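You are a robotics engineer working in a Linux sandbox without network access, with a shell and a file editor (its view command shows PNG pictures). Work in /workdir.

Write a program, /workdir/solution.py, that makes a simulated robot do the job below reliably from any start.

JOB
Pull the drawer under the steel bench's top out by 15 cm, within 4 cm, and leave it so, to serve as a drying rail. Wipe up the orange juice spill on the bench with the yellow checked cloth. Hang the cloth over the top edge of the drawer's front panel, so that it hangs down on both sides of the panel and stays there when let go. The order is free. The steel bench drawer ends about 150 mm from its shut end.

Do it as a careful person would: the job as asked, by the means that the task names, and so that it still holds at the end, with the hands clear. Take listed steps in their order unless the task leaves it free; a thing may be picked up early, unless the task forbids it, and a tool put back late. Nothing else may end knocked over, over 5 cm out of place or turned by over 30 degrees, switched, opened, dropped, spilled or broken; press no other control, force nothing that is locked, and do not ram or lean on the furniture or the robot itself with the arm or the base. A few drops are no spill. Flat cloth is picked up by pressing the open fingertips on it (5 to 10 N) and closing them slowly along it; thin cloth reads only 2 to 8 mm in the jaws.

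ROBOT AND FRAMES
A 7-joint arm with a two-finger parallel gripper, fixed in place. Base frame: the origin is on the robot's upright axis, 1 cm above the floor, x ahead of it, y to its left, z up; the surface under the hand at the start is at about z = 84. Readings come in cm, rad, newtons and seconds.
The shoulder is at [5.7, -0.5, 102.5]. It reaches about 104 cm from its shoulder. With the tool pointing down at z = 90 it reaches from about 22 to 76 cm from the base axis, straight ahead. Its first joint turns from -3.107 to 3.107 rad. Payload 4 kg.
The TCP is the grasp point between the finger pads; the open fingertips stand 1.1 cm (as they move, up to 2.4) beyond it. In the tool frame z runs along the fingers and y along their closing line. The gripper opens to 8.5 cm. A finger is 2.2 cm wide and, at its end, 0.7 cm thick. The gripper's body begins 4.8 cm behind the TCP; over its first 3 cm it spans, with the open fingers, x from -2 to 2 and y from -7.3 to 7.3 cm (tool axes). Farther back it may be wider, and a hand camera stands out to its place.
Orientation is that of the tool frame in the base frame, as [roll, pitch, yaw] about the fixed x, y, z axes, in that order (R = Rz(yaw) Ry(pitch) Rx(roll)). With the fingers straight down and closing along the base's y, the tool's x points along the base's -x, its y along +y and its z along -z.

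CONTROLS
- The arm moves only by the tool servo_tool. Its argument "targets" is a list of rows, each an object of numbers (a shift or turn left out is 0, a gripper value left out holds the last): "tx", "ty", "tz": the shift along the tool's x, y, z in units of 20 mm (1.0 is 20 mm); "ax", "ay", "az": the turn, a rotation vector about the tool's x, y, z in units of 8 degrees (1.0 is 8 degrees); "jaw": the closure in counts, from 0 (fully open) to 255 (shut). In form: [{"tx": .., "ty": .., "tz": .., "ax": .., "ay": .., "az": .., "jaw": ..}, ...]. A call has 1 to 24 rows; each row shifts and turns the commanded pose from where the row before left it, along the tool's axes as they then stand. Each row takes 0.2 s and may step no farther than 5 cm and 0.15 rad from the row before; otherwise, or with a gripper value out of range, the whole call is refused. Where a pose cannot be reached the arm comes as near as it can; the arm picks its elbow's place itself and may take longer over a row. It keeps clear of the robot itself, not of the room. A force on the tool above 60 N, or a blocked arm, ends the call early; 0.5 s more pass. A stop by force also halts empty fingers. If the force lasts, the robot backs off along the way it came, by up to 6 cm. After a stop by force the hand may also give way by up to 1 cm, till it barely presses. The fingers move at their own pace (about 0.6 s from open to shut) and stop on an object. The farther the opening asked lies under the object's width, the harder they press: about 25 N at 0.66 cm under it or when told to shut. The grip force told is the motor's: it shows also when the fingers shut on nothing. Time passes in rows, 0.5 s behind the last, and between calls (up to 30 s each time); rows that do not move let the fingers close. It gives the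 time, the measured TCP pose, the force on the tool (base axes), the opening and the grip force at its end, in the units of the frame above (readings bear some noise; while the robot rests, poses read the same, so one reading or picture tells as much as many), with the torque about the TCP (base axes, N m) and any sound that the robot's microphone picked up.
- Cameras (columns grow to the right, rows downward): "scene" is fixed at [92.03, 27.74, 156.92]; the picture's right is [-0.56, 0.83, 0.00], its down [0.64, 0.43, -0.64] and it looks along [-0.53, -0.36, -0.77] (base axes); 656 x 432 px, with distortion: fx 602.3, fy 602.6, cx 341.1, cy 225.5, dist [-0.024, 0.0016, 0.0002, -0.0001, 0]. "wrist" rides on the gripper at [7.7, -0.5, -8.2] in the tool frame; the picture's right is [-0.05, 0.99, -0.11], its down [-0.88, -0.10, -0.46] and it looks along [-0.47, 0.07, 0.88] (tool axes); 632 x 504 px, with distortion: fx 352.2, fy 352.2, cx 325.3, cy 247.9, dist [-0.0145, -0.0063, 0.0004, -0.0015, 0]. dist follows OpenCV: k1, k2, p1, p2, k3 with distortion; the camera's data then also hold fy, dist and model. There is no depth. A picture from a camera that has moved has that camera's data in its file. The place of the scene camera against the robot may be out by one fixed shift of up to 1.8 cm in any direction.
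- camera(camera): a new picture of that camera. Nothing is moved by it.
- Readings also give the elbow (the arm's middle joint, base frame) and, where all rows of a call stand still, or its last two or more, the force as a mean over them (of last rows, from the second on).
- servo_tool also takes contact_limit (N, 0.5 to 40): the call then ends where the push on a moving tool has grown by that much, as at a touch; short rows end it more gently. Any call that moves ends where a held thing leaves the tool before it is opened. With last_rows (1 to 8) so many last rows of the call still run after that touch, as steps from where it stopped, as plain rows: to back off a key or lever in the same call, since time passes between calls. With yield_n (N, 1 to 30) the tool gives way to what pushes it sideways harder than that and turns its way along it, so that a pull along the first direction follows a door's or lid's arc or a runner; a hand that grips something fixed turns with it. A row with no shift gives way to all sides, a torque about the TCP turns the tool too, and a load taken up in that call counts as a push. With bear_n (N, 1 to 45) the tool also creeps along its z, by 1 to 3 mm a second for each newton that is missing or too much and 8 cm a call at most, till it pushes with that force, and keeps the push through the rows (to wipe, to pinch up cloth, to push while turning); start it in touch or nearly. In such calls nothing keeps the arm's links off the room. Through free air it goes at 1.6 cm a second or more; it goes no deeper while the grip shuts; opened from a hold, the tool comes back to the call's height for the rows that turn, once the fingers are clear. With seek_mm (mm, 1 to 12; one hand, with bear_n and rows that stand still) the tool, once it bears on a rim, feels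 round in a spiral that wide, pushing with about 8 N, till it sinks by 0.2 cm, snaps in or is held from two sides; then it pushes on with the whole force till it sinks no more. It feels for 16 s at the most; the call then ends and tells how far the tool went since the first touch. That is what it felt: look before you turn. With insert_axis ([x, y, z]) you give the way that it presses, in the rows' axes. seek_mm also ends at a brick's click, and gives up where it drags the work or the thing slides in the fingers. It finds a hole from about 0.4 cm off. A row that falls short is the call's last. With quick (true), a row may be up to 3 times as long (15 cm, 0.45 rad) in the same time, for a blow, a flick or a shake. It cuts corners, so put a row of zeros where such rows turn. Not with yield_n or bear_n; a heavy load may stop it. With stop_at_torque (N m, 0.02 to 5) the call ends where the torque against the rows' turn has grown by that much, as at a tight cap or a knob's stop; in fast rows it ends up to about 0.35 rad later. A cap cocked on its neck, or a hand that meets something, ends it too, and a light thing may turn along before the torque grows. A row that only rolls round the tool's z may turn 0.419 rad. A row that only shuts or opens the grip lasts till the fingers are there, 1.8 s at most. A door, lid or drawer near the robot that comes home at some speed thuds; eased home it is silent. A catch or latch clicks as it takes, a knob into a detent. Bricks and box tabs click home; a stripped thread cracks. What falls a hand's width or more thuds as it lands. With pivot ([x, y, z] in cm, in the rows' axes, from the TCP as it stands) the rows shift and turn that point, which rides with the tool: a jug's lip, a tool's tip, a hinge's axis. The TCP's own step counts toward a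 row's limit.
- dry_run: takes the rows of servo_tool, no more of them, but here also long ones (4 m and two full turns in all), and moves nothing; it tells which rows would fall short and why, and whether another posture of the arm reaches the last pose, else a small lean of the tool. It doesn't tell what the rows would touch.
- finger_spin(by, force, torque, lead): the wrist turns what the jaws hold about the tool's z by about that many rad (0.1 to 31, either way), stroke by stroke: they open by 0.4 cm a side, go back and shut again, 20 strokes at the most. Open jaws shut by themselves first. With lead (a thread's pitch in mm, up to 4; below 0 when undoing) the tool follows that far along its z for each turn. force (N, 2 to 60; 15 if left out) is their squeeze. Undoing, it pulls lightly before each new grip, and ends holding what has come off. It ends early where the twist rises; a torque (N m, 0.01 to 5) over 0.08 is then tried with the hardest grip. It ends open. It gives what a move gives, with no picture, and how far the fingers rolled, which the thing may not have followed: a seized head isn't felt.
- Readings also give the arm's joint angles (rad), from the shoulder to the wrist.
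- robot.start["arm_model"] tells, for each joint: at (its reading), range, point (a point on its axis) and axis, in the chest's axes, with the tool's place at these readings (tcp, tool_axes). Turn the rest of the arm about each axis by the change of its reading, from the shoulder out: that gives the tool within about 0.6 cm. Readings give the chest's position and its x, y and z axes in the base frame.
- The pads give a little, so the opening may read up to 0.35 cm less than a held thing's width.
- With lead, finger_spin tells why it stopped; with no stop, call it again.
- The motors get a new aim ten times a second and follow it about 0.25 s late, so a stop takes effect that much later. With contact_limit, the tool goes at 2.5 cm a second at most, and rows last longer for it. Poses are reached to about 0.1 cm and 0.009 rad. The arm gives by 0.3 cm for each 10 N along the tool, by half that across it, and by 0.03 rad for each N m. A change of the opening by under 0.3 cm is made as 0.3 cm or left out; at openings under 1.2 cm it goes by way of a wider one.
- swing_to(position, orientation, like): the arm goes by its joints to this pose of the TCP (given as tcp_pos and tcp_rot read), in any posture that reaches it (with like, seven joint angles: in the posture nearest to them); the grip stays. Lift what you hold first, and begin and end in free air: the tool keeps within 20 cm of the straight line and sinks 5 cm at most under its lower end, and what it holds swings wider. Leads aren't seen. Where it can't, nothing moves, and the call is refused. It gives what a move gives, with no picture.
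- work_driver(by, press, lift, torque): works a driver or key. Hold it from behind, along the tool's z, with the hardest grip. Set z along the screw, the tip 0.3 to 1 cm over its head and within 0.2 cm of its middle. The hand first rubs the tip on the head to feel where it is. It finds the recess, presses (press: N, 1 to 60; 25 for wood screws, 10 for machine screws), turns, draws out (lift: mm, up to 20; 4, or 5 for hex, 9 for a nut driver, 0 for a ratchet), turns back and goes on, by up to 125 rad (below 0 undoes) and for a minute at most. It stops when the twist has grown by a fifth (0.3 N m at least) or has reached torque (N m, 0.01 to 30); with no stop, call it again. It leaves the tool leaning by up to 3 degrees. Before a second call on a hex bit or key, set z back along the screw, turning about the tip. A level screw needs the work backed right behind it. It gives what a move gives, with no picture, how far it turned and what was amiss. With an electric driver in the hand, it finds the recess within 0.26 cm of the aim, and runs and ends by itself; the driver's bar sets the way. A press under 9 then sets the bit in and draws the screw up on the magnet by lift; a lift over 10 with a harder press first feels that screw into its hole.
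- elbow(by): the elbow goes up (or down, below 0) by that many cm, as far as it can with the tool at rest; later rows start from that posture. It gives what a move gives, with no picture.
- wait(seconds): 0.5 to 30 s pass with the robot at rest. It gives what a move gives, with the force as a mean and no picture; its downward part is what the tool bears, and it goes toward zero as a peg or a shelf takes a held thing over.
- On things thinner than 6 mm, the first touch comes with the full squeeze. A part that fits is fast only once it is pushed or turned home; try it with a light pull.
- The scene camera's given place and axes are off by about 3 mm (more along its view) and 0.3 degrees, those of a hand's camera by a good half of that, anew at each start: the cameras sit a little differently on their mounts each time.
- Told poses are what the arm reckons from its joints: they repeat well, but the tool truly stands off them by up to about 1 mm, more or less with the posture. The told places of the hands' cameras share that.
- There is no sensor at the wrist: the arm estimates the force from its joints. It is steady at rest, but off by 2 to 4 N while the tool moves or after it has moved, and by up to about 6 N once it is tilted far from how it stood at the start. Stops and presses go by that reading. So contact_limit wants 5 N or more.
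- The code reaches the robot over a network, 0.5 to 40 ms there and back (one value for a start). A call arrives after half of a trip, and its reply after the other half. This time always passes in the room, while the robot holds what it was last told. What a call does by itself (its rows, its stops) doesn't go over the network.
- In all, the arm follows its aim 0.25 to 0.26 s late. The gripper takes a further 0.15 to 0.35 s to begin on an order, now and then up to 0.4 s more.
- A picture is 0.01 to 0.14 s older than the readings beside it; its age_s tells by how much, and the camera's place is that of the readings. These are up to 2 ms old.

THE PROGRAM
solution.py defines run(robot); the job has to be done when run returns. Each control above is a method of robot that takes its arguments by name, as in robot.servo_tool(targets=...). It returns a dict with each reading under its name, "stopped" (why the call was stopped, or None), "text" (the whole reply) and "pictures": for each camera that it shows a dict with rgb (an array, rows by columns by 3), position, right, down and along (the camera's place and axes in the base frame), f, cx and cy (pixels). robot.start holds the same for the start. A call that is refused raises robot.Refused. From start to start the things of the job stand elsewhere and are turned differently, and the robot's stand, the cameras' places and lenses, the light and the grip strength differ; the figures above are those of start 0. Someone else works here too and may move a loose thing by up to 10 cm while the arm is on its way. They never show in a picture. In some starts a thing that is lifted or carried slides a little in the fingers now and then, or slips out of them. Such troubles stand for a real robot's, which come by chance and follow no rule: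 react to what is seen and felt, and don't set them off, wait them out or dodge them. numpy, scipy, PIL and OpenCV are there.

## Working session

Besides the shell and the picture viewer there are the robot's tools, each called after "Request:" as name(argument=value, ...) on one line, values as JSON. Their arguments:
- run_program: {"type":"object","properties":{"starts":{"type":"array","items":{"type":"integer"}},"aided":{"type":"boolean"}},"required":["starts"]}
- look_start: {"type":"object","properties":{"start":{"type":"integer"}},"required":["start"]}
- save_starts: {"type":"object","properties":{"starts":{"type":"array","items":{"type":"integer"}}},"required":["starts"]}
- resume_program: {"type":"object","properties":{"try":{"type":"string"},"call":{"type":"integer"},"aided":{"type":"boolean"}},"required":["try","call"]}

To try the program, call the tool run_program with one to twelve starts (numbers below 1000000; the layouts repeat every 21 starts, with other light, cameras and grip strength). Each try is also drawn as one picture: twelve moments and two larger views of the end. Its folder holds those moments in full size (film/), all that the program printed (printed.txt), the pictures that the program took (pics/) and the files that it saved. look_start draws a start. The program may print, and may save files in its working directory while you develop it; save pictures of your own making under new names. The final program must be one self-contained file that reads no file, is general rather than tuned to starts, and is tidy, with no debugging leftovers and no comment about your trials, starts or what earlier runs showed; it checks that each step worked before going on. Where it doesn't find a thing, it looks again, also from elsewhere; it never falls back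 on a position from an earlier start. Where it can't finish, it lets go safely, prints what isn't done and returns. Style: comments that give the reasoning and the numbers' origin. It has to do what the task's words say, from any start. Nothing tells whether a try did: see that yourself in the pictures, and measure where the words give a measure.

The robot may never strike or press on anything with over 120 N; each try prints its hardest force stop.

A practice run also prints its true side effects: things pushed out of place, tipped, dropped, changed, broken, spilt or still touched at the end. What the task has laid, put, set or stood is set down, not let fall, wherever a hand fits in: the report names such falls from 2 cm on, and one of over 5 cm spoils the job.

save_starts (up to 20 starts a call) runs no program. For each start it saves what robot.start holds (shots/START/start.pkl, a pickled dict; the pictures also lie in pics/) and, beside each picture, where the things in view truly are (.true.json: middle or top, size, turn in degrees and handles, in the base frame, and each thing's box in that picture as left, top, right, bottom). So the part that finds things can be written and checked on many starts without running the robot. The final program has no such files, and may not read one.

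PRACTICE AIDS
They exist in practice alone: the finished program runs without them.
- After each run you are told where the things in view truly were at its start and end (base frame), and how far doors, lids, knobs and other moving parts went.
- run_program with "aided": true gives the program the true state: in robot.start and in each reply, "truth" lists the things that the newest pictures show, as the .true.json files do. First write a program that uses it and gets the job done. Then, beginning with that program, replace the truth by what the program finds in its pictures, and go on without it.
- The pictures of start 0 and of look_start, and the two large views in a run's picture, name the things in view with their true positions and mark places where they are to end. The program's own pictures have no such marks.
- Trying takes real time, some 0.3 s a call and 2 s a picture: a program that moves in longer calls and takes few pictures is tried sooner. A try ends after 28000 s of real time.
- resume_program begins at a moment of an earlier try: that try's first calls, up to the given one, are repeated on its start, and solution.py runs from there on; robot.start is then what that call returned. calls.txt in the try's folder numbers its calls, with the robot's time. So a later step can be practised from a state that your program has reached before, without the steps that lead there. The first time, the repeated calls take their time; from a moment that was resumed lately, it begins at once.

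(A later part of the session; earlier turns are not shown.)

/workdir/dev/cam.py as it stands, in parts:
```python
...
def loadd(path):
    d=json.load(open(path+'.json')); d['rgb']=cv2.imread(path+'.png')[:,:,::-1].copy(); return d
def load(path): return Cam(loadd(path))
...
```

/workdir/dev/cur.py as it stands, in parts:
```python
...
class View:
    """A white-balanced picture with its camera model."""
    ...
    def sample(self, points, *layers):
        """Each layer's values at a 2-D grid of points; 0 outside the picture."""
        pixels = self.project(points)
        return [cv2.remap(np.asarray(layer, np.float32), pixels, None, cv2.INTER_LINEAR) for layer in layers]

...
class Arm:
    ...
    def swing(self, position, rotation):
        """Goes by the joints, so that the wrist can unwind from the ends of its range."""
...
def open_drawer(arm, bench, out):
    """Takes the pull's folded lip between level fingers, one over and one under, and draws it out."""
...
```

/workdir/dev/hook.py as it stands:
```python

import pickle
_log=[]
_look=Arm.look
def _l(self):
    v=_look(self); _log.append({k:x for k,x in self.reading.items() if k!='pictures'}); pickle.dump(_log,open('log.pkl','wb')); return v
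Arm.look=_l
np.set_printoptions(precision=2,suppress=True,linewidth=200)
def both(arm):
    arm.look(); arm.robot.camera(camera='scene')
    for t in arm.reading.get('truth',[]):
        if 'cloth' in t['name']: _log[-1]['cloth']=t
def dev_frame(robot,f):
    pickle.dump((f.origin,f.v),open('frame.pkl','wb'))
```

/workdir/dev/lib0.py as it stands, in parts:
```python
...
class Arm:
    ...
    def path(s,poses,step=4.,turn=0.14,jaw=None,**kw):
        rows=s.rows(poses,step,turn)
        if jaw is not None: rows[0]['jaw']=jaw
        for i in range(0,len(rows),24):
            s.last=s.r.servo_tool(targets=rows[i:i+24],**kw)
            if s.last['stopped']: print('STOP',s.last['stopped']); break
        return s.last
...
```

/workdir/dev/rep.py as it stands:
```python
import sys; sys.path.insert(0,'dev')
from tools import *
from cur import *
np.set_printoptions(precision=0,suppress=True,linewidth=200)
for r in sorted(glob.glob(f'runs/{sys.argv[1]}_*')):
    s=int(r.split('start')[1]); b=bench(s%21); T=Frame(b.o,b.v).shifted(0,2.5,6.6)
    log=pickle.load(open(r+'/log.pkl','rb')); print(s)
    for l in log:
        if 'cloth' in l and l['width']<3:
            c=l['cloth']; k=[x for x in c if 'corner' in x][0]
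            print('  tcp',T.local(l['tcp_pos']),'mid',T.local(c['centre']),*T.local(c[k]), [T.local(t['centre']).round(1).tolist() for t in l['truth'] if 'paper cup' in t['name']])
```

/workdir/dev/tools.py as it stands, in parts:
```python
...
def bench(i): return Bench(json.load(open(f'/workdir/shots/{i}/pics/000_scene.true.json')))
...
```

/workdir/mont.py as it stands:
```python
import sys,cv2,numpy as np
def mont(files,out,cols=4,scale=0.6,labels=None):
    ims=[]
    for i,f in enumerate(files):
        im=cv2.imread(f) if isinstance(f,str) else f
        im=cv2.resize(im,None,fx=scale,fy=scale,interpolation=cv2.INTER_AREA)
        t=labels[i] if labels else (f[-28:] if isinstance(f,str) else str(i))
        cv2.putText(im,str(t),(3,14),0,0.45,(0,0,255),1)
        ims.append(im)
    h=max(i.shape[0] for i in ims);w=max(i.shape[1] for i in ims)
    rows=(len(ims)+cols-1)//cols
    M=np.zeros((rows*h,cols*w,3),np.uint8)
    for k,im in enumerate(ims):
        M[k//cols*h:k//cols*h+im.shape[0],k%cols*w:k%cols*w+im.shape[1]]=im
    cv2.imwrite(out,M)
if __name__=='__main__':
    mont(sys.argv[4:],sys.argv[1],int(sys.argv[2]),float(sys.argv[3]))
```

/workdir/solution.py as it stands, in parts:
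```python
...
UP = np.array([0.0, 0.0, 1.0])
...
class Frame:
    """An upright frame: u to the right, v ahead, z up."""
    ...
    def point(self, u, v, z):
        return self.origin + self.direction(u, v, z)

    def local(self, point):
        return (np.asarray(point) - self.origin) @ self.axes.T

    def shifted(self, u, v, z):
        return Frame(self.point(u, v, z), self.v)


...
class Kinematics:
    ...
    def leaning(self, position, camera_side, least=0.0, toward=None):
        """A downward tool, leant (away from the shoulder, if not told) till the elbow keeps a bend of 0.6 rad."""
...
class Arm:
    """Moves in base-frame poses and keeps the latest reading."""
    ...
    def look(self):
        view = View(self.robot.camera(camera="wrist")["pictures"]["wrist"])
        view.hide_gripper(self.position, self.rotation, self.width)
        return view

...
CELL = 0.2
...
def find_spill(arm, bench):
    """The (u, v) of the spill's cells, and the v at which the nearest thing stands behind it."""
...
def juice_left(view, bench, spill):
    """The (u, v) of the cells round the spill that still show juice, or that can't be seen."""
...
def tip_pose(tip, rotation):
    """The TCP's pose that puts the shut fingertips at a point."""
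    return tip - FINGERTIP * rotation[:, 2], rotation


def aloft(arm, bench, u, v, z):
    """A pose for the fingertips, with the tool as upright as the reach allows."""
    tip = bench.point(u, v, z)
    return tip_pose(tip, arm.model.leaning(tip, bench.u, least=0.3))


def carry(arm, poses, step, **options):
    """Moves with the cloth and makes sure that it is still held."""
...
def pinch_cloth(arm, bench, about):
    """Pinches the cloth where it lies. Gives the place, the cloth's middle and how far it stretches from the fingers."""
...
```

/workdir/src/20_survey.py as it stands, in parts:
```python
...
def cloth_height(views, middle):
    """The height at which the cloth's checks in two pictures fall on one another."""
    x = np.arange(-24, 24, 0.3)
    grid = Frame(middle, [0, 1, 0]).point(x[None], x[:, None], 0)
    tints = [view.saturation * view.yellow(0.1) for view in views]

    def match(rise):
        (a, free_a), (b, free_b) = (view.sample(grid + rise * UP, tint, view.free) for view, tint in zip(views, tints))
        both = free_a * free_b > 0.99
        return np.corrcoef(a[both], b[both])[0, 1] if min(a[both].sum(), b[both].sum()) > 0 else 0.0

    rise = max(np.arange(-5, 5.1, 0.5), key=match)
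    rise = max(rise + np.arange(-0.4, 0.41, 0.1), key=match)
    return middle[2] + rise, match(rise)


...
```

View /workdir/start0/pics/000_scene.png

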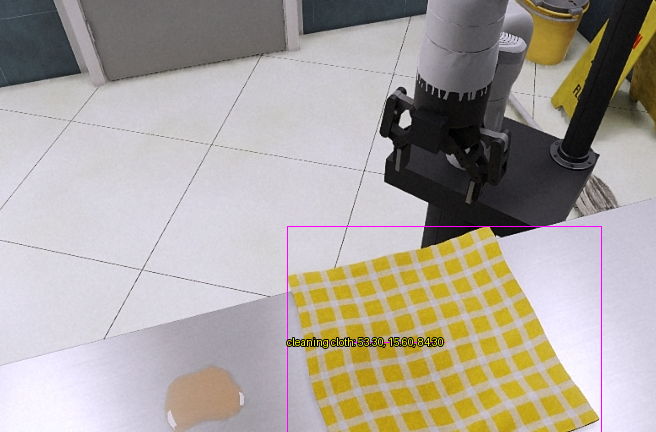

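View /workdir/runs/017_start60/film.png

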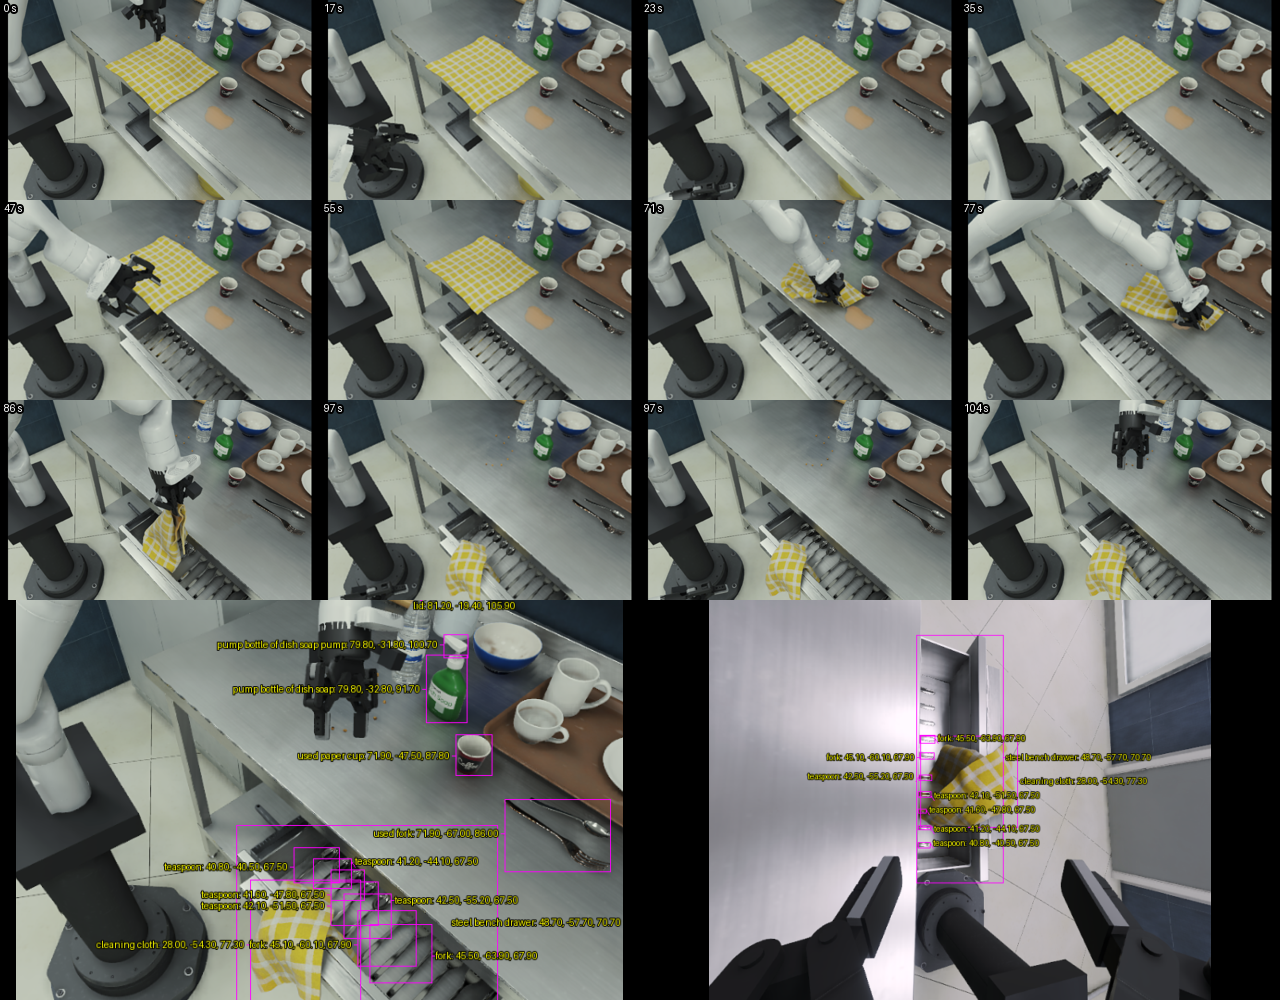

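```bash
cd /workdir && cat runs/017_start60/printed.txt; cut -c1-150 runs/017_start60/calls.txt; cat dev/tools.py
```

```text
fit 0.45 0.82 0.54 0.89 out 14.8
cloth [-30.47  14.59] 1009 [-16.79  13.91] 34.3 0.02
[68 0.54] [71 0.54] [78 0.54] [80 0.54] [83 0.54] left 0.0
[86 0.54] [91 0.51] hangs [ 9.46 16.52  0.  ]
Done.
1 7.7 s swing_to
2 7.7 s camera
3 10.7 s swing_to
4 10.7 s camera
5 16.6 s swing_to
6 16.6 s camera
7 18.2 s swing_to
8 18.2 s camera
9 20.8 s swing_to
10 20.8 s camera
11 22.6 s servo_tool
12 24.8 s swing_to
13 26.1 s servo_tool
14 28.0 s servo_tool
15 29.3 s servo_tool
16 34.6 s servo_tool
17 36.1 s servo_tool
18 37.2 s servo_tool
19 38.3 s servo_tool
20 41.0 s swing_to
21 41.0 s camera
22 44.9 s swing_to
23 44.9 s camera
24 46.8 s swing_to
25 46.8 s camera
26 50.7 s swing_to
27 50.7 s camera
28 54.9 s swing_to
29 54.9 s camera
30 57.2 s swing_to
31 58.5 s servo_tool
32 58.5 s camera
33 59.5 s servo_tool
34 64.8 s servo_tool
35 68.1 s servo_tool
36 71.4 s servo_tool
37 76.7 s servo_tool
38 77.6 s servo_tool
39 80.5 s servo_tool
40 82.8 s servo_tool
41 82.8 s camera
42 85.8 s servo_tool
43 85.8 s camera
44 85.8 s camera
45 90.7 s servo_tool
46 90.7 s camera
47 90.8 s camera
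48 91.9 s servo_tool
49 93.4 s servo_tool
50 94.7 s servo_tool
51 96.8 s swing_to
52 96.8 s camera
53 96.8 s camera
54 96.8 s camera
55 100.8 s swing_to
56 100.8 s camera
57 100.8 s camera
58 104.2 s swing_to
59 104.2 s camera
import sys,json,glob; sys.path[:0]=['/workdir/dev','/workdir']
from cam import *
from lib0 import Bench,np
from mont import mont
def bench(i): return Bench(json.load(open(f'/workdir/shots/{i}/pics/000_scene.true.json')))
def ortho(c,b,z=6.6,ur=(-60,30),vr=(-20,50),res=.1,grid=True):
    U,V=np.meshgrid(np.arange(*ur,res),np.arange(vr[1],vr[0],-res))
    P=b.o+U[...,None]*b.u+V[...,None]*b.v+[0,0,z]
    px=c.proj(P).astype(np.float32)
    im=cv2.remap(np.ascontiguousarray(c.rgb[:,:,::-1]),px[...,0],px[...,1],cv2.INTER_LINEAR)
    if grid:
        for u in range(ur[0]//5*5,ur[1],5):
            for v in range(vr[0]//5*5,vr[1]+1,5):
                cv2.circle(im,(int((u-ur[0])/res),int((vr[1]-v)/res)),1 if (u%10 or v%10) else 2,(255,0,0) if u and v else (0,0,255),-1)
    return im
def runviews(r,View):
    from scipy.spatial.transform import Rotation
    log=pickle.load(open(r+'/log.pkl','rb')); out=[]
    for f,l in zip(sorted(glob.glob(r+'/pics/*wrist.png'))[1:],log):
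        v=View(loadd(f[:-4])); v.hide_gripper(np.array(l['tcp_pos']),Rotation.from_euler('xyz',l['tcp_rot']).as_matrix(),l['width']); v.reading=l; v.file=f; out.append(v)
    return out
```

```bash
cd /workdir && cat dev/e11.py | head -40; cat dev/lib0.py | head -40; python3 dev/rep.py 014 | head -20; python3 -c "
import json
for t in json.load(open('shots/1/pics/000_scene.true.json')) : print(t)" | cut -c1-500 | head
```

```text
def both(arm):
    arm.look(); arm.robot.camera(camera='scene')
    for t in arm.reading.get('truth',[]):
        if 'cloth' in t['name']: _log[-1]['cloth']=t
def run(robot):
    arm=Arm(robot)
    dr=robot.start['truth'][0]; h=np.array(dr['handles'][0]); T=Frame(h,np.array(dr['centre'])-h).shifted(0,2.5,6.6)
    E=lambda f:'[%.2f° u%.2f v%.2f z%.2f]'%(np.degrees(np.arctan2(f.v@T.u,f.v@T.v)),*T.local(f.origin))
    b,out=find_bench(arm); print(E(b),round(out,1))
    out=open_drawer(arm,b,out); print('out',round(out,1))
    spill=find_spill(arm,b); print('spill',spill.min(0),spill.max(0))
    pick_cloth(arm,b,np.array([-30.,14]))
    wet=spill
    for k in range(2):
        wipe(arm,b,wet)
        carry(arm,[aloft(arm,b,-11,-3.5,35)],3)
        wet,seen=juice_left(arm.look(),b,spill); print('left',len(wet)*CELL**2,round(seen,2))
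        if len(wet)*CELL**2<.5: break
    hang(arm,b,out)
    arm.look_from(b.point(-4, -46, 4), b.point(-6, -15, -9), b.u)
    arm.look_from(b.point(-4, -32, 28), b.point(-6, -8, GRIP_Z), b.u)
    arm.look_from(b.point(-12, 8, 30), b.point(-8, -10, GRIP_Z), b.u)
import numpy as np, cv2, pickle
from scipy.spatial.transform import Rotation as Rot
np.set_printoptions(precision=2,suppress=True,linewidth=200)
Z=np.array([0,0,1.])
def unit(v):
    v=np.asarray(v,float); return v/np.linalg.norm(v)
def frame(z,x):
    z=unit(z); x=np.asarray(x,float); x=unit(x-z*(x@z)); return np.column_stack([x,np.cross(z,x),z])
class Arm:
    def __init__(s,robot):
        s.r=robot; s.last=robot.start; s.n=0
    @property
    def p(s): return np.array(s.last['tcp_pos'],float)
    @property
    def R(s): return Rot.from_euler('xyz',s.last['tcp_rot']).as_matrix()
    @property
    def F(s): return np.array(s.last['ft_force'],float)
    def rows(s,poses,step=4.,turn=0.14):
        p,R=s.p,s.R; out=[]
        for q,Q in poses:
            Q=R if Q is None else Q
            rv=Rot.from_matrix(R.T@Q).as_rotvec(); d=np.asarray(q)-p
            n=int(max(1,np.ceil(np.linalg.norm(d)/step),np.ceil(np.linalg.norm(rv)/turn)))
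            for i in range(n):
                t=R.T@d/n/2; a=np.degrees(rv/n)/8
                out.append(dict(tx=t[0],ty=t[1],tz=t[2],ax=a[0],ay=a[1],az=a[2]))
                R=R@Rot.from_rotvec(rv/n).as_matrix()
            p=np.asarray(q,float)
        return [{k:float(v) for k,v in r.items()} for r in out]
    def path(s,poses,step=4.,turn=0.14,jaw=None,**kw):
        rows=s.rows(poses,step,turn)
        if jaw is not None: rows[0]['jaw']=jaw
        for i in range(0,len(rows),24):
            s.last=s.r.servo_tool(targets=rows[i:i+24],**kw)
            if s.last['stopped']: print('STOP',s.last['stopped']); break
        return s.last
    def move(s,p,R=None,**kw):
        s.path([(p,R)],**kw)
        print('move err',s.p-p,'F',s.F,'w',s.last['width'],'q',s.last['joint angles'],'t',s.last['time_s'])
        return s.last
21
  tcp [-10.  11.   4.] mid [-19.  10.   2.] [-22.  20.   0.] [-33.   9.   1.] [-23.   1.   0.] [-6. 13.  2.] [[-1.9, 27.4, 3.0]]
  tcp [ 9. 11.  4.] mid [-3. 11.  1.] [12. 14.  1.] [-19.  20.   1.] [-16.   1.   1.] [10.  9.  0.] [[-1.9, 27.4, 3.0]]
  tcp [-4. -7. 15.] mid [-5. -7. -1.] [-5. -0. -4.] [-12.  -7. -12.] [ -6. -11. -12.] [ 3. -8.  3.] [[-1.9, 27.4, 3.0]]
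  tcp [ -4. -23. -12.] mid [ -5. -14.  -8.] [ -2.  -6. -12.] [-11.  -7. -12.] [ -5. -23. -12.] [  3. -17.  -9.] []
22
  tcp [-10.  11.   4.] mid [-19.  12.   2.] [-20.  24.   1.] [-34.  13.   1.] [-29.  -2.   0.] [-7.  9.  2.] [[-5.5, 21.7, 3.0]]
  tcp [ 9. 10.  3.] mid [-3. 12.  1.] [11. 17.  0.] [-19.  16.   1.] [-15.  -3.  -0.] [12.  9.  1.] [[-4.8, 25.1, 3.0]]
  tcp [-4. -7. 15.] mid [-6. -6. -1.] [-10.   0. -12.] [-13.  -5. -13.] [ -2. -10.  -8.] [ 1. -8.  1.] [[-4.8, 25.1, 3.0]]
  tcp [ -4. -23. -13.] mid [ -4. -14.  -9.] [  2.  -7. -15.] [-13.  -7. -13.] [ -5. -23. -13.] [  6. -18. -16.] []
23
24
  tcp [-9. 11.  4.] mid [-20.  11.   2.] [-32.  15.   0.] [-33.   4.   0.] [-9.  7.  1.] [-7. 16.  1.] [[-3.6, 30.8, 2.9]]
  tcp [ 9. 11.  3.] mid [-3. 12.  1.] [-17.  18.   1.] [-21.   7.   0.] [10.  8.  1.] [11. 17.  1.] [[-3.6, 30.8, 2.9]]
  tcp [-3. -7. 15.] mid [-5. -7. -1.] [-7. -0. -4.] [-12.  -5. -14.] [ -2. -11.  -7.] [ 1. -9.  2.] [[-3.6, 30.8, 2.9]]
  tcp [ -3. -23. -13.] mid [ -4. -15.  -8.] [ -2.  -8. -14.] [-12.  -7. -13.] [ -1. -24. -13.] [  3. -18. -13.] []
25
  tcp [-10.  11.   4.] mid [-18.  10.   2.] [-21.  21.   2.] [-31.  15.   1.] [-26.  -1.   1.] [-6. 11.  2.] [[2.5, 26.7, 2.9]]
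  tcp [ 9. 11.  4.] mid [-2. 11.  1.] [11. 16.  0.] [-19.  19.   1.] [-15.   1.   1.] [12. 11.  3.] [[2.5, 26.7, 2.9]]
  tcp [-3. -7. 15.] mid [-5. -7. -1.] [-10.  -1.  -4.] [-13.  -6. -11.] [ -2. -12.  -9.] [ 2. -9.  2.] [[2.5, 26.7, 2.9]]
time_s
things
```

```bash
cd /workdir && cat > dev/e12.py <<'E'
def show(arm,b,tag):
    both(arm)
    T=arm.reading.get('truth',[])
    r=arm.robot.camera(camera='wrist') if False else None
def state(arm,b,tag):
    r=arm.robot.camera(camera='wrist')
    s=tag
    for t in r.get('truth',[]):
        if 'cloth' in t['name']:
            k=[x for x in t if 'corner' in x][0]
            s+=' mid '+str(b.local(t['centre'])[:2].round().astype(int).tolist())+' '+str(b.local(t[k])[:,:2].round().astype(int).tolist())
        if 'paper cup' in t['name']: s+=' cup '+str(b.local(t['centre'])[:2].round(1).tolist())
    print(s.replace(', ',','))
def run(robot):
    arm=Arm(robot)
    dr=robot.start['truth'][0]; h=np.array(dr['handles'][0]); b=bench=Frame(h,np.array(dr['centre'])-h).shifted(0,2.5,6.6)
    dev_frame(robot,b)
    spill,limit=find_spill(arm,b)
    place,middle,length=pinch_cloth(arm,b,(-30,14))
    carry(arm, [(bench.point(*(0.7 * place + 0.3 * middle), 13), arm.rotation), aloft(arm, bench, *middle, length + 1.5)], 3.0)
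    (left, near), (right, far) = spill.min(0), spill.max(0)
    lane = max(min((near + far) / 2 - 1, limit - 9), near - 4, 5)
    sides = max(min(far - 0.5, limit - 6), lane), max(min(near + 0.5, lane), 3)
    print(np.round([lane,*sides,limit],1))
    rotation = arm.model.leaning(bench.point(right + 6, far, 3), bench.u, least=0.5)
    on_top=lambda u,v,z=2.:tip_pose(bench.point(u, v, z), rotation)
    first = on_top(left - 3, lane)
    for var in 'BBB':
        if var=='B':
            carry(arm,[aloft(arm,b,left-36,3,length+1.5),aloft(arm,b,left-22,2,17),first],3.5)
        state(arm,b,var+' down')
        robot.camera(camera='scene')
        strokes = [on_top(u, sides[index % 2]) for index, u in enumerate(np.arange(left - 1, right + 3, 2))]
        carry(arm, [first] * 3 + strokes + [on_top(right + 6, lane)], 3.0, bear_n=7, insert_axis=(-UP @ rotation).tolist())
        state(arm,b,var+' end')
        carry(arm, [aloft(arm, bench, right + 7, lane, 12), aloft(arm, bench, right + 7, lane - 2, length + 1.5)], 3.0)
        carry(arm, [aloft(arm, bench, spill[:, 0].min() - 5, -3.5, length + 1.5)], 3.0)
        print('left',round(len(juice_left(arm.look(), bench, spill))*CELL**2,2))
E
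cat > mk3.sh <<'E'
cat src/*.py dev/hook.py $1 | grep -v 'time_s.*#DEV' > solution.py
E
sh mk3.sh dev/e12.py
```

```text
(no output)
```

Request:
run_program(starts=[1,22,18,39,60,43], aided=true)

```text
start 1: the program ran to its end; ended at 76 s after 36 calls; force stops 0; side effects: cloth is still touched; picture: runs/018_start1/film.png
truly, at the start (base frame, cm): steel bench drawer middle [56.1, -61.3, 71.4], slid to 0.0 (shut 0.0, open 60.5); cleaning cloth middle [49.5, -30.5, 85.8], its own corners [[32.8, -13.8, 85.3], [33.1, -46.2, 85.3], [65.4, -46.5, 85.8], [65.0, -14.3, 85.9]], 100% lying open
truly, at the end (base frame, cm): steel bench drawer middle [56.1, -61.3, 71.4], slid to 0.0 (shut 0.0, open 60.5); cleaning cloth middle [31.3, -47.5, 107.7], its own corners [[24.3, -45.9, 90.4], [29.8, -53.5, 109.3], [29.6, -54.8, 111.2], [30.6, -41.2, 91.6]], 11% lying open; used paper cup middle [57.1, -55.8, 88.5], turned -108.0 degrees
truly, parts that move: steel bench drawer slides from 0 (shut) to 605 (open) mm: 0 at the start, 0 to 0 on the way, 0 at the end; pump bottle of dish soap pump slides from 0 (shut) to 13 (open) mm: -0 at the start, -0 to -0 on the way, -0 at the end
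cloth [-30.61  14.68] 1029 [-16.73  14.47] 34.9 0.02
[11.4 14.4  9.3 20.4]
B down mid [-19,4] [[-7,12],[-38,6],[-33,-1],[-9,3]] cup [-5.5,21.7]
B end mid [0,4] [[12,11],[-19,5],[-14,-1],[9,2]] cup [-5.5,21.7]
left 21.28
B down mid [-17,2] [[-14,15],[-27,-1],[-20,-6],[-7,11]] cup [-5.5,21.7]
B end mid [3,2] [[4,14],[-5,-2],[5,-7],[12,11]] cup [-5.5,21.7]
left 5.8
B down mid [-17,3] [[-12,12],[-27,0],[-22,-5],[-7,11]] cup [-5.5,21.7]
B end mid [3,2] [[6,12],[-6,-2],[4,-7],[12,11]] cup [-5.5,21.7]
left 5.08

start 22: the program ran to its end; ended at 74 s after 36 calls; force stops 0; side effects: cloth is still touched; picture: runs/018_start22/film.png
truly, at the start (base frame, cm): steel bench drawer middle [56.1, -61.3, 71.4], slid to 0.0 (shut 0.0, open 60.5); cleaning cloth middle [49.5, -30.5, 85.8], its own corners [[32.8, -13.8, 85.3], [33.1, -46.2, 85.3], [65.4, -46.5, 85.8], [65.0, -14.3, 85.9]], 100% lying open; used paper cup middle [57.1, -55.8, 88.5], turned -108.0 degrees; bread crumb middle [67.4, -29.7, 85.9], turned 82.0 degrees; pump bottle of dish soap pump middle [73.2, -37.0, 101.4], slid to -0.0 (shut 0.0, open 1.3); bread crumb middle [67.6, -20.5, 85.9], turned 49.0 degrees; pump bottle of dish soap middle [73.4, -38.0, 92.4], turned -81.0 degrees; bread crumb middle [71.3, -24.7, 85.8], turned -11.0 degrees; bread crumb middle [73.1, -30.7, 85.7], turned 62.0 degrees; lid middle [78.0, -26.7, 106.5], turned -90.0 degrees
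truly, at the end (base frame, cm): steel bench drawer middle [56.1, -61.3, 71.4], slid to 0.0 (shut 0.0, open 60.5); cleaning cloth middle [31.3, -48.6, 106.2], its own corners [[25.9, -47.2, 89.2], [31.9, -54.1, 108.4], [31.6, -55.2, 108.7], [26.7, -49.3, 89.1]], 10% lying open; used paper cup middle [57.1, -55.8, 88.5], turned -108.0 degrees
truly, parts that move: steel bench drawer slides from 0 (shut) to 605 (open) mm: 0 at the start, 0 to 0 on the way, 0 at the end; pump bottle of dish soap pump slides from 0 (shut) to 13 (open) mm: -0 at the start, -0 to -0 on the way, -0 at the end; cleaning pail handle turns from 93 (shut) to -93 (open) degrees: 93 at the start, 93 to 93 on the way, 93 at the end
cloth [-30.41  14.47] 993 [-16.88  13.69] 33.1 0.03
[10.8 13.8  8.9 19.8]
B down mid [-16,2] [[-9,12],[-29,-2],[-21,-7],[-6,11]] cup [-5.5,21.7]
B end mid [2,2] [[8,12],[-10,-5],[-1,-7],[12,11]] cup [-5.5,21.7]
left 41.52
B down mid [-16,2] [[-13,11],[-27,-3],[-14,-8],[-7,11]] cup [-5.5,21.7]
B end mid [2,2] [[6,12],[-10,-5],[1,-7],[12,11]] cup [-5.5,21.7]
left 33.08
B down mid [-16,2] [[-14,11],[-25,-4],[-13,-8],[-7,11]] cup [-5.5,21.7]
B end mid [3,2] [[6,12],[-9,-5],[3,-6],[12,11]] cup [-5.5,21.7]
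left 26.4

start 18: the program ran to its end; ended at 82 s after 39 calls; force stops 0; side effects: cloth is still touched; picture: runs/018_start18/film.png
truly, at the start (base frame, cm): steel bench drawer middle [63.5, -55.9, 70.7], slid to 0.0 (shut 0.0, open 60.5); cleaning cloth middle [53.8, -25.9, 85.2], its own corners [[35.5, -11.0, 84.7], [39.1, -43.2, 84.7], [71.2, -40.2, 85.2], [67.5, -8.2, 85.4]], 100% lying open; used paper cup middle [65.5, -49.4, 87.8], turned -130.0 degrees
truly, at the end (base frame, cm): steel bench drawer middle [63.5, -55.9, 70.7], slid to 0.0 (shut 0.0, open 60.5); cleaning cloth middle [37.8, -45.5, 106.0], its own corners [[33.0, -48.3, 87.8], [35.8, -49.8, 107.2], [38.8, -52.2, 109.9], [37.2, -41.6, 89.9]], 8% lying open; used paper cup middle [65.5, -49.4, 87.8], turned -130.0 degrees
truly, parts that move: steel bench drawer slides from 0 (shut) to 605 (open) mm: 0 at the start, 0 to 0 on the way, 0 at the end; pump bottle of dish soap pump slides from 0 (shut) to 13 (open) mm: -0 at the start, -0 to -0 on the way, -0 at the end
cloth [-30.25  15.53] 977 [-16.9  15.2] 33.7 0.03
[11.6 15.9  9.3 22.4]
B down mid [-20,6] [[-6,12],[-34,7],[-33,-1],[-9,4]] cup [-6.2,23.3]
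B end mid [-2,6] [[11,12],[-16,7],[-12,-4],[11,9]] cup [-6.2,23.3]
left 0.68
B down mid [-18,3] [[-7,12],[-31,-1],[-25,-5],[-8,9]] cup [-6.2,23.3]
B end mid [3,2] [[7,13],[-7,-5],[6,-4],[12,12]] cup [-6.2,23.3]
left 0.84
B down mid [-18,3] [[-13,12],[-27,-3],[-19,-6],[-7,11]] cup [-6.2,23.3]
B end mid [3,2] [[7,13],[-5,-3],[5,-7],[12,12]] cup [-6.2,23.3]
left 0.32

start 39: the program ran to its end; ended at 82 s after 39 calls; force stops 0; side effects: cloth is still touched; picture: runs/018_start39/film.png
truly, at the start (base frame, cm): steel bench drawer middle [63.5, -55.9, 70.7], slid to 0.0 (shut 0.0, open 60.5); cleaning cloth middle [53.8, -25.9, 85.2], its own corners [[35.5, -11.0, 84.7], [39.1, -43.2, 84.7], [71.2, -40.2, 85.2], [67.5, -8.2, 85.4]], 100% lying open
truly, at the end (base frame, cm): steel bench drawer middle [63.5, -55.9, 70.7], slid to 0.0 (shut 0.0, open 60.5); cleaning cloth middle [36.7, -44.9, 105.8], its own corners [[30.0, -43.9, 88.6], [36.1, -50.1, 106.8], [36.8, -50.5, 108.5], [32.1, -44.8, 89.3]], 12% lying open; used paper cup middle [65.5, -49.4, 87.8], turned -130.0 degrees; bread crumb middle [51.9, -26.6, 85.2], turned 97.0 degrees
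truly, parts that move: steel bench drawer slides from 0 (shut) to 605 (open) mm: 0 at the start, 0 to 0 on the way, 0 at the end; pump bottle of dish soap pump slides from 0 (shut) to 13 (open) mm: -0 at the start, -0 to -0 on the way, -0 at the end
cloth [-30.61  14.77] 1009 [-16.91  14.6 ] 33.1 0.02
[11.5 15.7  9.3 22.2]
B down mid [-17,3] [[-13,12],[-28,-4],[-19,-6],[-7,11]] cup [-6.2,23.3]
B end mid [1,3] [[0,11],[-10,-5],[2,-6],[11,13]] cup [-6.2,23.3]
left 22.44
B down mid [-17,2] [[-13,12],[-27,-4],[-18,-7],[-7,10]] cup [-6.2,23.3]
B end mid [2,2] [[6,12],[-8,-6],[2,-7],[12,11]] cup [-6.2,23.3]
left 5.0
B down mid [-17,2] [[-13,12],[-27,-4],[-18,-7],[-7,11]] cup [-6.2,23.3]
B end mid [2,2] [[6,12],[-7,-6],[2,-7],[12,11]] cup [-6.2,23.3]
left 3.56

start 60: the program ran to its end; ended at 81 s after 39 calls; force stops 0; side effects: cloth is still touched; picture: runs/018_start60/film.png
truly, at the start (base frame, cm): steel bench drawer middle [63.5, -55.9, 70.7], slid to 0.0 (shut 0.0, open 60.5); cleaning cloth middle [53.8, -25.9, 85.2], its own corners [[35.5, -11.0, 84.7], [39.1, -43.2, 84.7], [71.2, -40.2, 85.2], [67.5, -8.2, 85.4]], 100% lying open; bread crumb middle [71.6, -23.6, 85.1], turned 51.0 degrees; bread crumb middle [72.0, -17.3, 85.2], turned 4.0 degrees; pump bottle of dish soap pump middle [79.8, -31.8, 100.7], slid to -0.0 (shut 0.0, open 1.3); lid middle [81.2, -19.4, 105.9], turned -61.0 degrees; bread crumb middle [72.6, -10.9, 85.2], turned 80.0 degrees; water bottle middle [81.2, -19.4, 95.5], turned -61.0 degrees; bread crumb middle [76.5, -15.2, 85.2], turned 52.0 degrees; used paper cup middle [65.5, -49.4, 87.8], turned -130.0 degrees; pump bottle of dish soap middle [79.8, -32.8, 91.7], turned -92.0 degrees; crumpled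 tissue middle [84.4, -12.4, 86.5]
truly, at the end (base frame, cm): steel bench drawer middle [63.5, -55.9, 70.7], slid to 0.0 (shut 0.0, open 60.5); cleaning cloth middle [37.5, -43.9, 107.3], its own corners [[33.2, -41.9, 89.5], [42.0, -53.8, 110.3], [39.9, -51.2, 109.4], [39.6, -36.1, 91.8]], 14% lying open
truly, parts that move: steel bench drawer slides from 0 (shut) to 605 (open) mm: 0 at the start, 0 to 0 on the way, 0 at the end; pump bottle of dish soap pump slides from 0 (shut) to 13 (open) mm: -0 at the start, -0 to -0 on the way, -0 at the end
cloth [-30.53  14.69] 1013 [-16.75  14.26] 34.5 0.01
[11.5 15.9  9.1 41.2]
B down mid [-19,6] [[-7,11],[-38,4],[-31,-1],[-4,1]] cup [-6.2,23.3]
B end mid [-2,9] [[-21,12],[-15,5],[12,0],[12,12]] cup [-6.2,23.3]
left 1.64
B down mid [-15,2] [[-13,12],[-27,-4],[-23,-7],[-6,8]] cup [-6.2,23.3]
B end mid [2,4] [[5,13],[-11,-1],[-12,-4],[12,8]] cup [-6.2,23.3]
left 1.28
B down mid [-15,1] [[-17,12],[-25,-2],[-15,-8],[1,5]] cup [-6.2,23.3]
B end mid [5,2] [[3,15],[-5,-2],[6,-7],[20,8]] cup [-6.2,23.3]
left 0.32

start 43: the program ran to its end; ended at 80 s after 39 calls; force stops 0; side effects: cloth is still touched; picture: runs/018_start43/film.png
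truly, at the start (base frame, cm): steel bench drawer middle [56.1, -61.3, 71.4], slid to 0.0 (shut 0.0, open 60.5); cleaning cloth middle [49.5, -30.5, 85.8], its own corners [[32.8, -13.8, 85.3], [33.1, -46.2, 85.3], [65.4, -46.5, 85.8], [65.0, -14.3, 85.9]], 100% lying open; bread crumb middle [67.6, -20.5, 85.9], turned 49.0 degrees; bread crumb middle [67.4, -29.7, 85.9], turned 82.0 degrees; bread crumb middle [71.3, -24.7, 85.8], turned -11.0 degrees; bread crumb middle [72.3, -19.1, 85.9], turned 119.0 degrees; water bottle middle [78.0, -26.7, 96.2], turned -90.0 degrees; bread crumb middle [73.1, -30.7, 85.7], turned 62.0 degrees; pump bottle of dish soap middle [73.4, -38.0, 92.4], turned -81.0 degrees; used paper cup middle [57.1, -55.8, 88.5], turned -108.0 degrees; crumpled tissue middle [81.3, -20.1, 87.1]
truly, at the end (base frame, cm): steel bench drawer middle [56.1, -61.3, 71.4], slid to 0.0 (shut 0.0, open 60.5); cleaning cloth middle [31.5, -47.7, 106.2], its own corners [[28.9, -44.3, 88.5], [31.3, -53.3, 107.5], [33.6, -54.7, 110.1], [35.6, -48.2, 89.6]], 11% lying open; used paper cup middle [57.1, -55.8, 88.5], turned -108.0 degrees
truly, parts that move: steel bench drawer slides from 0 (shut) to 605 (open) mm: 0 at the start, 0 to 0 on the way, 0 at the end; pump bottle of dish soap pump slides from 0 (shut) to 13 (open) mm: -0 at the start, -0 to -0 on the way, -0 at the end
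cloth [-30.83  14.77] 989 [-17.28  14.83] 33.3 0.03
[11.7 15.2  9.3 21.2]
B down mid [-18,5] [[-31,8],[-33,0],[-18,-4],[-7,12]] cup [-5.5,21.7]
B end mid [0,5] [[12,12],[-13,10],[-13,-1],[7,2]] cup [-5.5,21.7]
left 9.48
B down mid [-17,4] [[-11,12],[-28,6],[-20,-7],[-7,11]] cup [-5.5,21.7]
B end mid [0,5] [[8,13],[-16,4],[-3,-6],[12,11]] cup [-5.5,21.7]
left 2.6
B down mid [-18,4] [[-7,12],[-28,9],[-30,-1],[-8,8]] cup [-5.5,21.7]
B end mid [0,5] [[7,13],[-13,1],[-5,-6],[12,11]] cup [-5.5,21.7]
left 1.92
```

```bash
cd /workdir && ls runs/018_start22/pics/*.png | tr '\n' ' '; python3 mont.py m1.png 4 0.6 $(ls runs/018_start22/pics/*.png | tail -12)
```

```text
runs/018_start22/pics/000_scene.png runs/018_start22/pics/000_wrist.png runs/018_start22/pics/003_wrist.png runs/018_start22/pics/005_wrist.png runs/018_start22/pics/008_wrist.png runs/018_start22/pics/011_wrist.png runs/018_start22/pics/018_wrist.png runs/018_start22/pics/019_scene.png runs/018_start22/pics/021_wrist.png runs/018_start22/pics/025_wrist.png runs/018_start22/pics/028_wrist.png runs/018_start22/pics/029_scene.png runs/018_start22/pics/031_wrist.png runs/018_start22/pics/035_wrist.png runs/018_start22/pics/038_wrist.png runs/018_start22/pics/039_scene.png runs/018_start22/pics/041_wrist.png runs/018_start22/pics/045_wrist.png 
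```

View /workdir/m1.png

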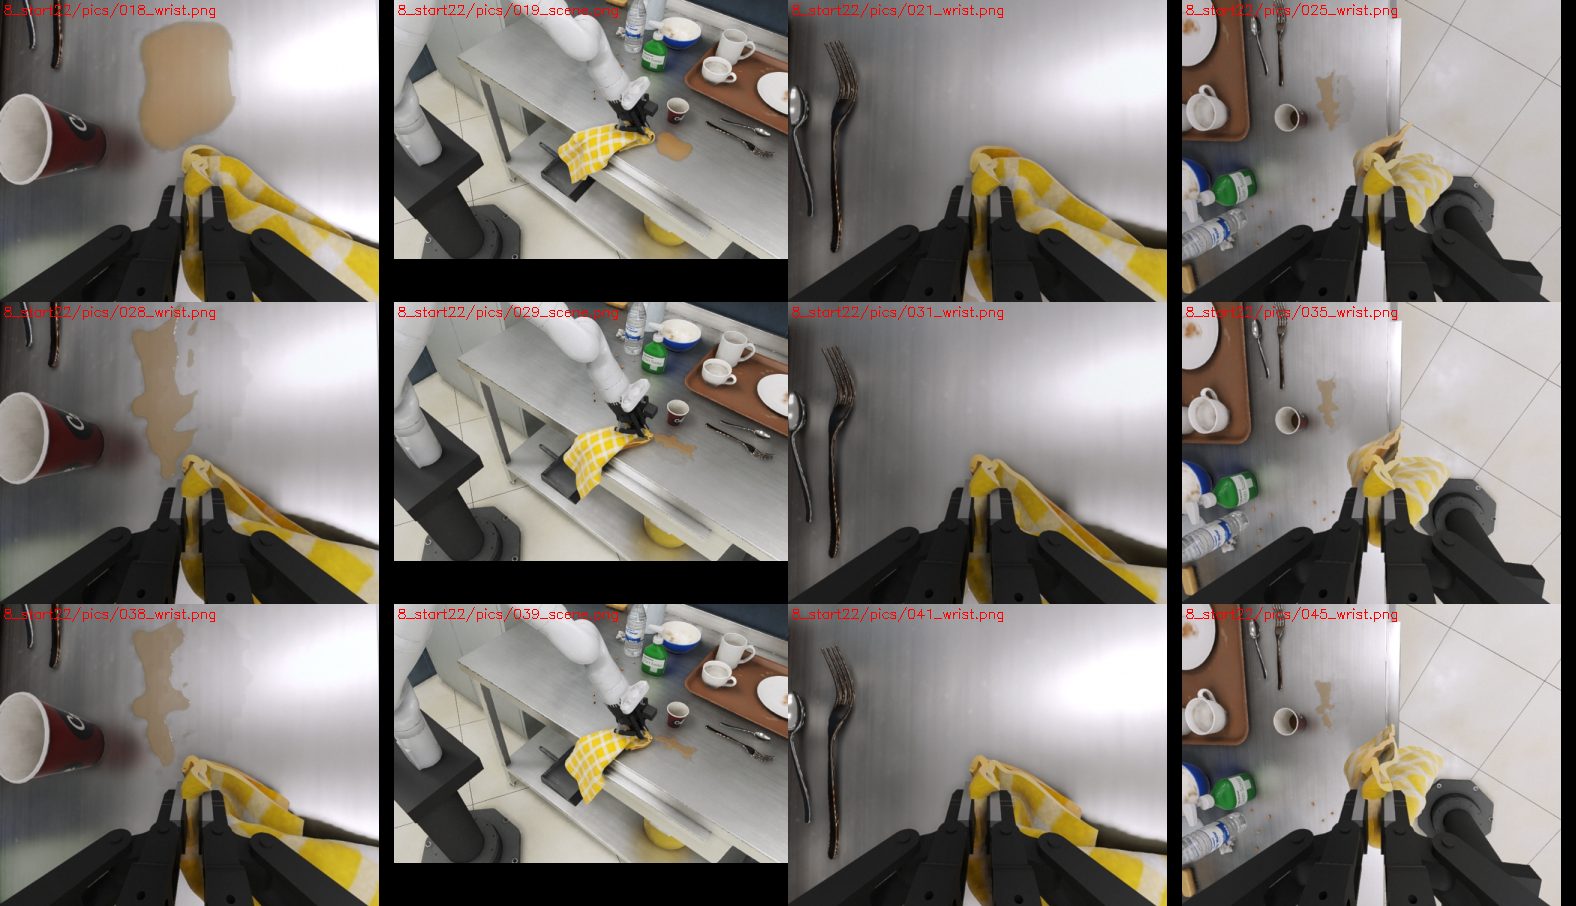

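```bash
cd /workdir && cat > dev/room.py <<'E'
import sys; sys.path.insert(0,'dev')
from tools import *
from cur import *
ims=[];L=[];seen=set()
for r in sorted(glob.glob('runs/017_*'))+sorted(glob.glob('runs/014_*'))+sorted(glob.glob('runs/013_*')):
    s=int(r.split('start')[1])
    if s%21 in seen: continue
    b=bench(s%21); T=Frame(b.o,b.v).shifted(0,2.5,6.6)
    F=sorted(glob.glob(r+'/pics/*wrist.json'))
    F=[f for f in F if 'true' not in f]
    d=[np.linalg.norm(T.local(json.load(open(f))['position'])-(-14,-8,33)) for f in F]
    d2=[np.linalg.norm(T.local(json.load(open(f))['position'])-(-4,-20,33)) for f in F]
    if min(d)>5: d=d2
    if min(d)>8: continue
    seen.add(s%21)
    w=View(loadd(F[int(np.argmin(d))][:-5]))
    g=T.point(np.arange(-20,25,.15)[None],np.arange(32,-1,-.15)[:,None],0)
    im=(np.dstack(w.sample(g,*w.rgb.transpose(2,0,1)[::-1])).clip(0,1)*255).astype(np.uint8)
    for u in range(-20,25,5):
        for v in range(0,31,5): cv2.circle(im,(int((u+20)/.15),int((32-v)/.15)),1,(255,0,0) if u and v!=20 else (0,0,255),-1)
    ims.append(im);L.append(f'{s} L{s%21}')
mont(ims,'m1.png',5,1,L)
E
cat src/*.py > dev/cur.py; python3 dev/room.py
```

```text
(no output)
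```

View /workdir/m1.png

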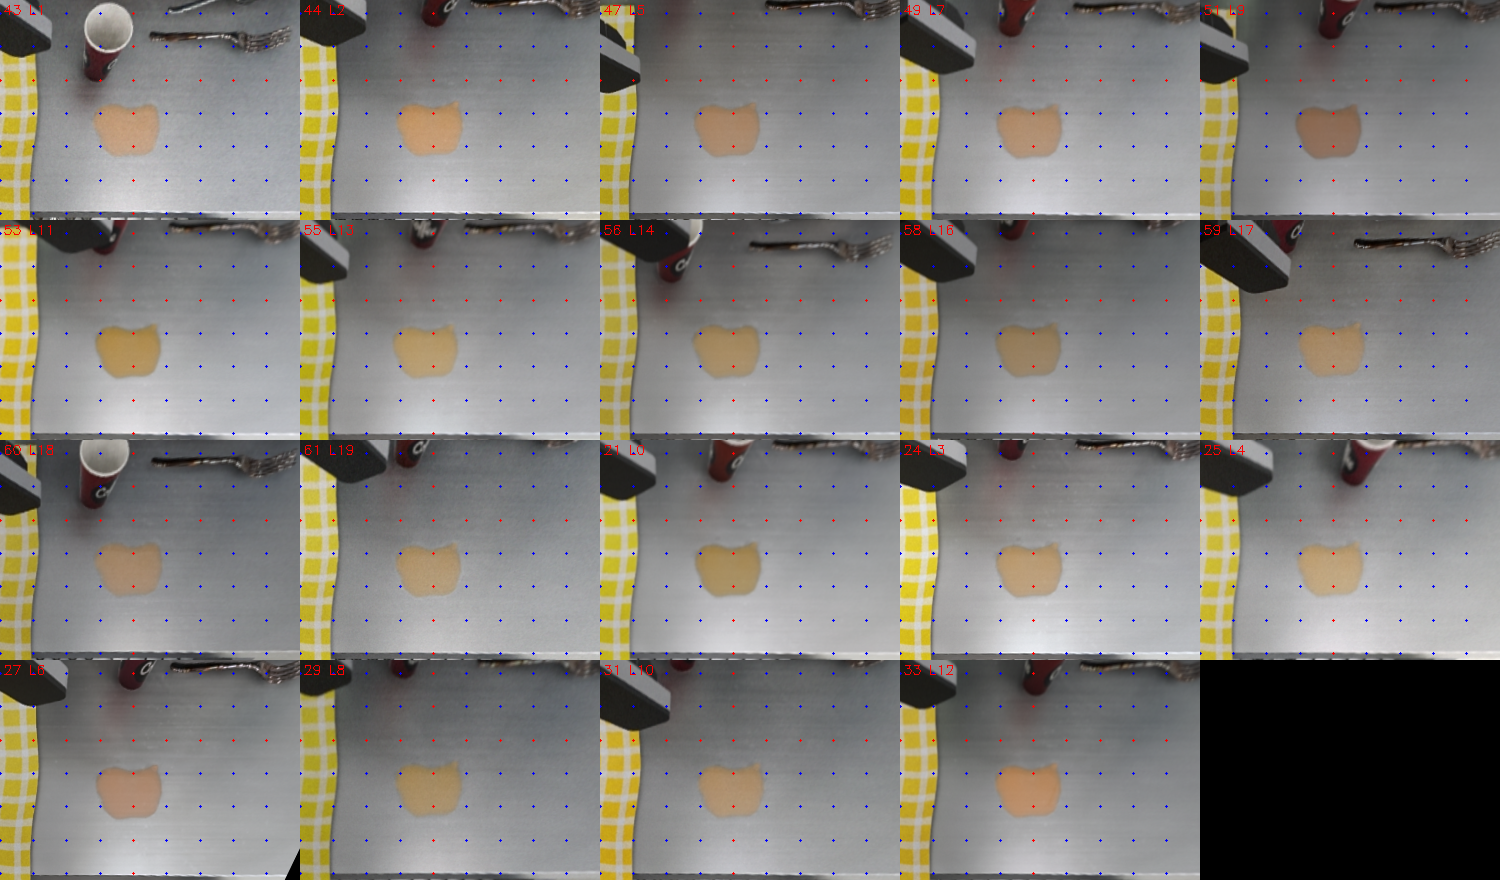

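```bash
cd /workdir && cat > dev/e13.py <<'E'
def state(arm,b,tag):
    r=arm.robot.camera(camera='wrist')
    s=tag
    for t in r.get('truth',[]):
        if 'cloth' in t['name']:
            k=[x for x in t if 'corner' in x][0]
            s+=' mid '+str(b.local(t['centre'])[:2].round().astype(int).tolist())+' '+str(b.local(t[k]).round().astype(int).tolist())
        if 'paper cup' in t['name']: s+=' cup '+str(b.local(t['centre'])[:2].round(1).tolist())
    print(s.replace(', ',','))
def run(robot):
    arm=Arm(robot)
    var=int(np.asarray(robot.start['pictures']['wrist']['rgb']).astype(int).sum())%4
    dr=robot.start['truth'][0]; h=np.array(dr['handles'][0]); b=bench=Frame(h,np.array(dr['centre'])-h).shifted(0,2.5,6.6)
    dev_frame(robot,b)
    arm.swing(*aloft(arm,b,-10,-20,20))
    open_drawer(arm,b,0)
    spill,limit=find_spill(arm,b)
    place,middle,length=pinch_cloth(arm,b,(-30,14))
    carry(arm, [(bench.point(*(0.7 * place + 0.3 * middle), 13), arm.rotation), aloft(arm, bench, *middle, length + 1.5)], 3.0)
    (left, near), (right, far) = spill.min(0), spill.max(0)
    lane=(near+far)/2-1
    rotation = arm.model.leaning(bench.point(right + 6, far, 3), bench.u, least=0.5)
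    print('BM'[var%2]+'SZ'[var//2],b.axes@rotation[:,2])
    on_top=lambda u,v,z=2.:tip_pose(bench.point(u, v, z), rotation)
    first = on_top(left - 3, lane)
    for k in range(2):
        v0,v1=[(4,3),(8,6)][var%2]
        carry(arm,[aloft(arm,b,left-34,v0,length+1.5),aloft(arm,b,left-22,v1,17),first],3.5)
        state(arm,b,'down')
        if var//2: strokes = [on_top(u, (far+1,near+2)[index % 2]) for index, u in enumerate(np.arange(left + 1, right + 4, 1.5))]; step=3
        else: strokes=[on_top(left+1,far),on_top(right,far+1)]; step=1
        carry(arm, [first] * 3 + strokes + [on_top(right + 6, far)], step, bear_n=7, insert_axis=(-UP @ rotation).tolist())
        state(arm,b,'end')
        robot.camera(camera='scene')
        carry(arm, [aloft(arm, bench, right + 7, far, 12), aloft(arm, bench, right + 7, lane, length + 1.5)], 3.0)
        carry(arm, [aloft(arm, bench, spill[:, 0].min() - 5, -3.5, length + 1.5)], 3.0)
        wet=juice_left(arm.look(), bench, spill)
        print('left',round(len(wet)*CELL**2,2),*((wet.min(0),wet.max(0)) if len(wet) else ()))
        if not len(wet): break
E
sh mk3.sh dev/e13.py
```

```text
(no output)
```

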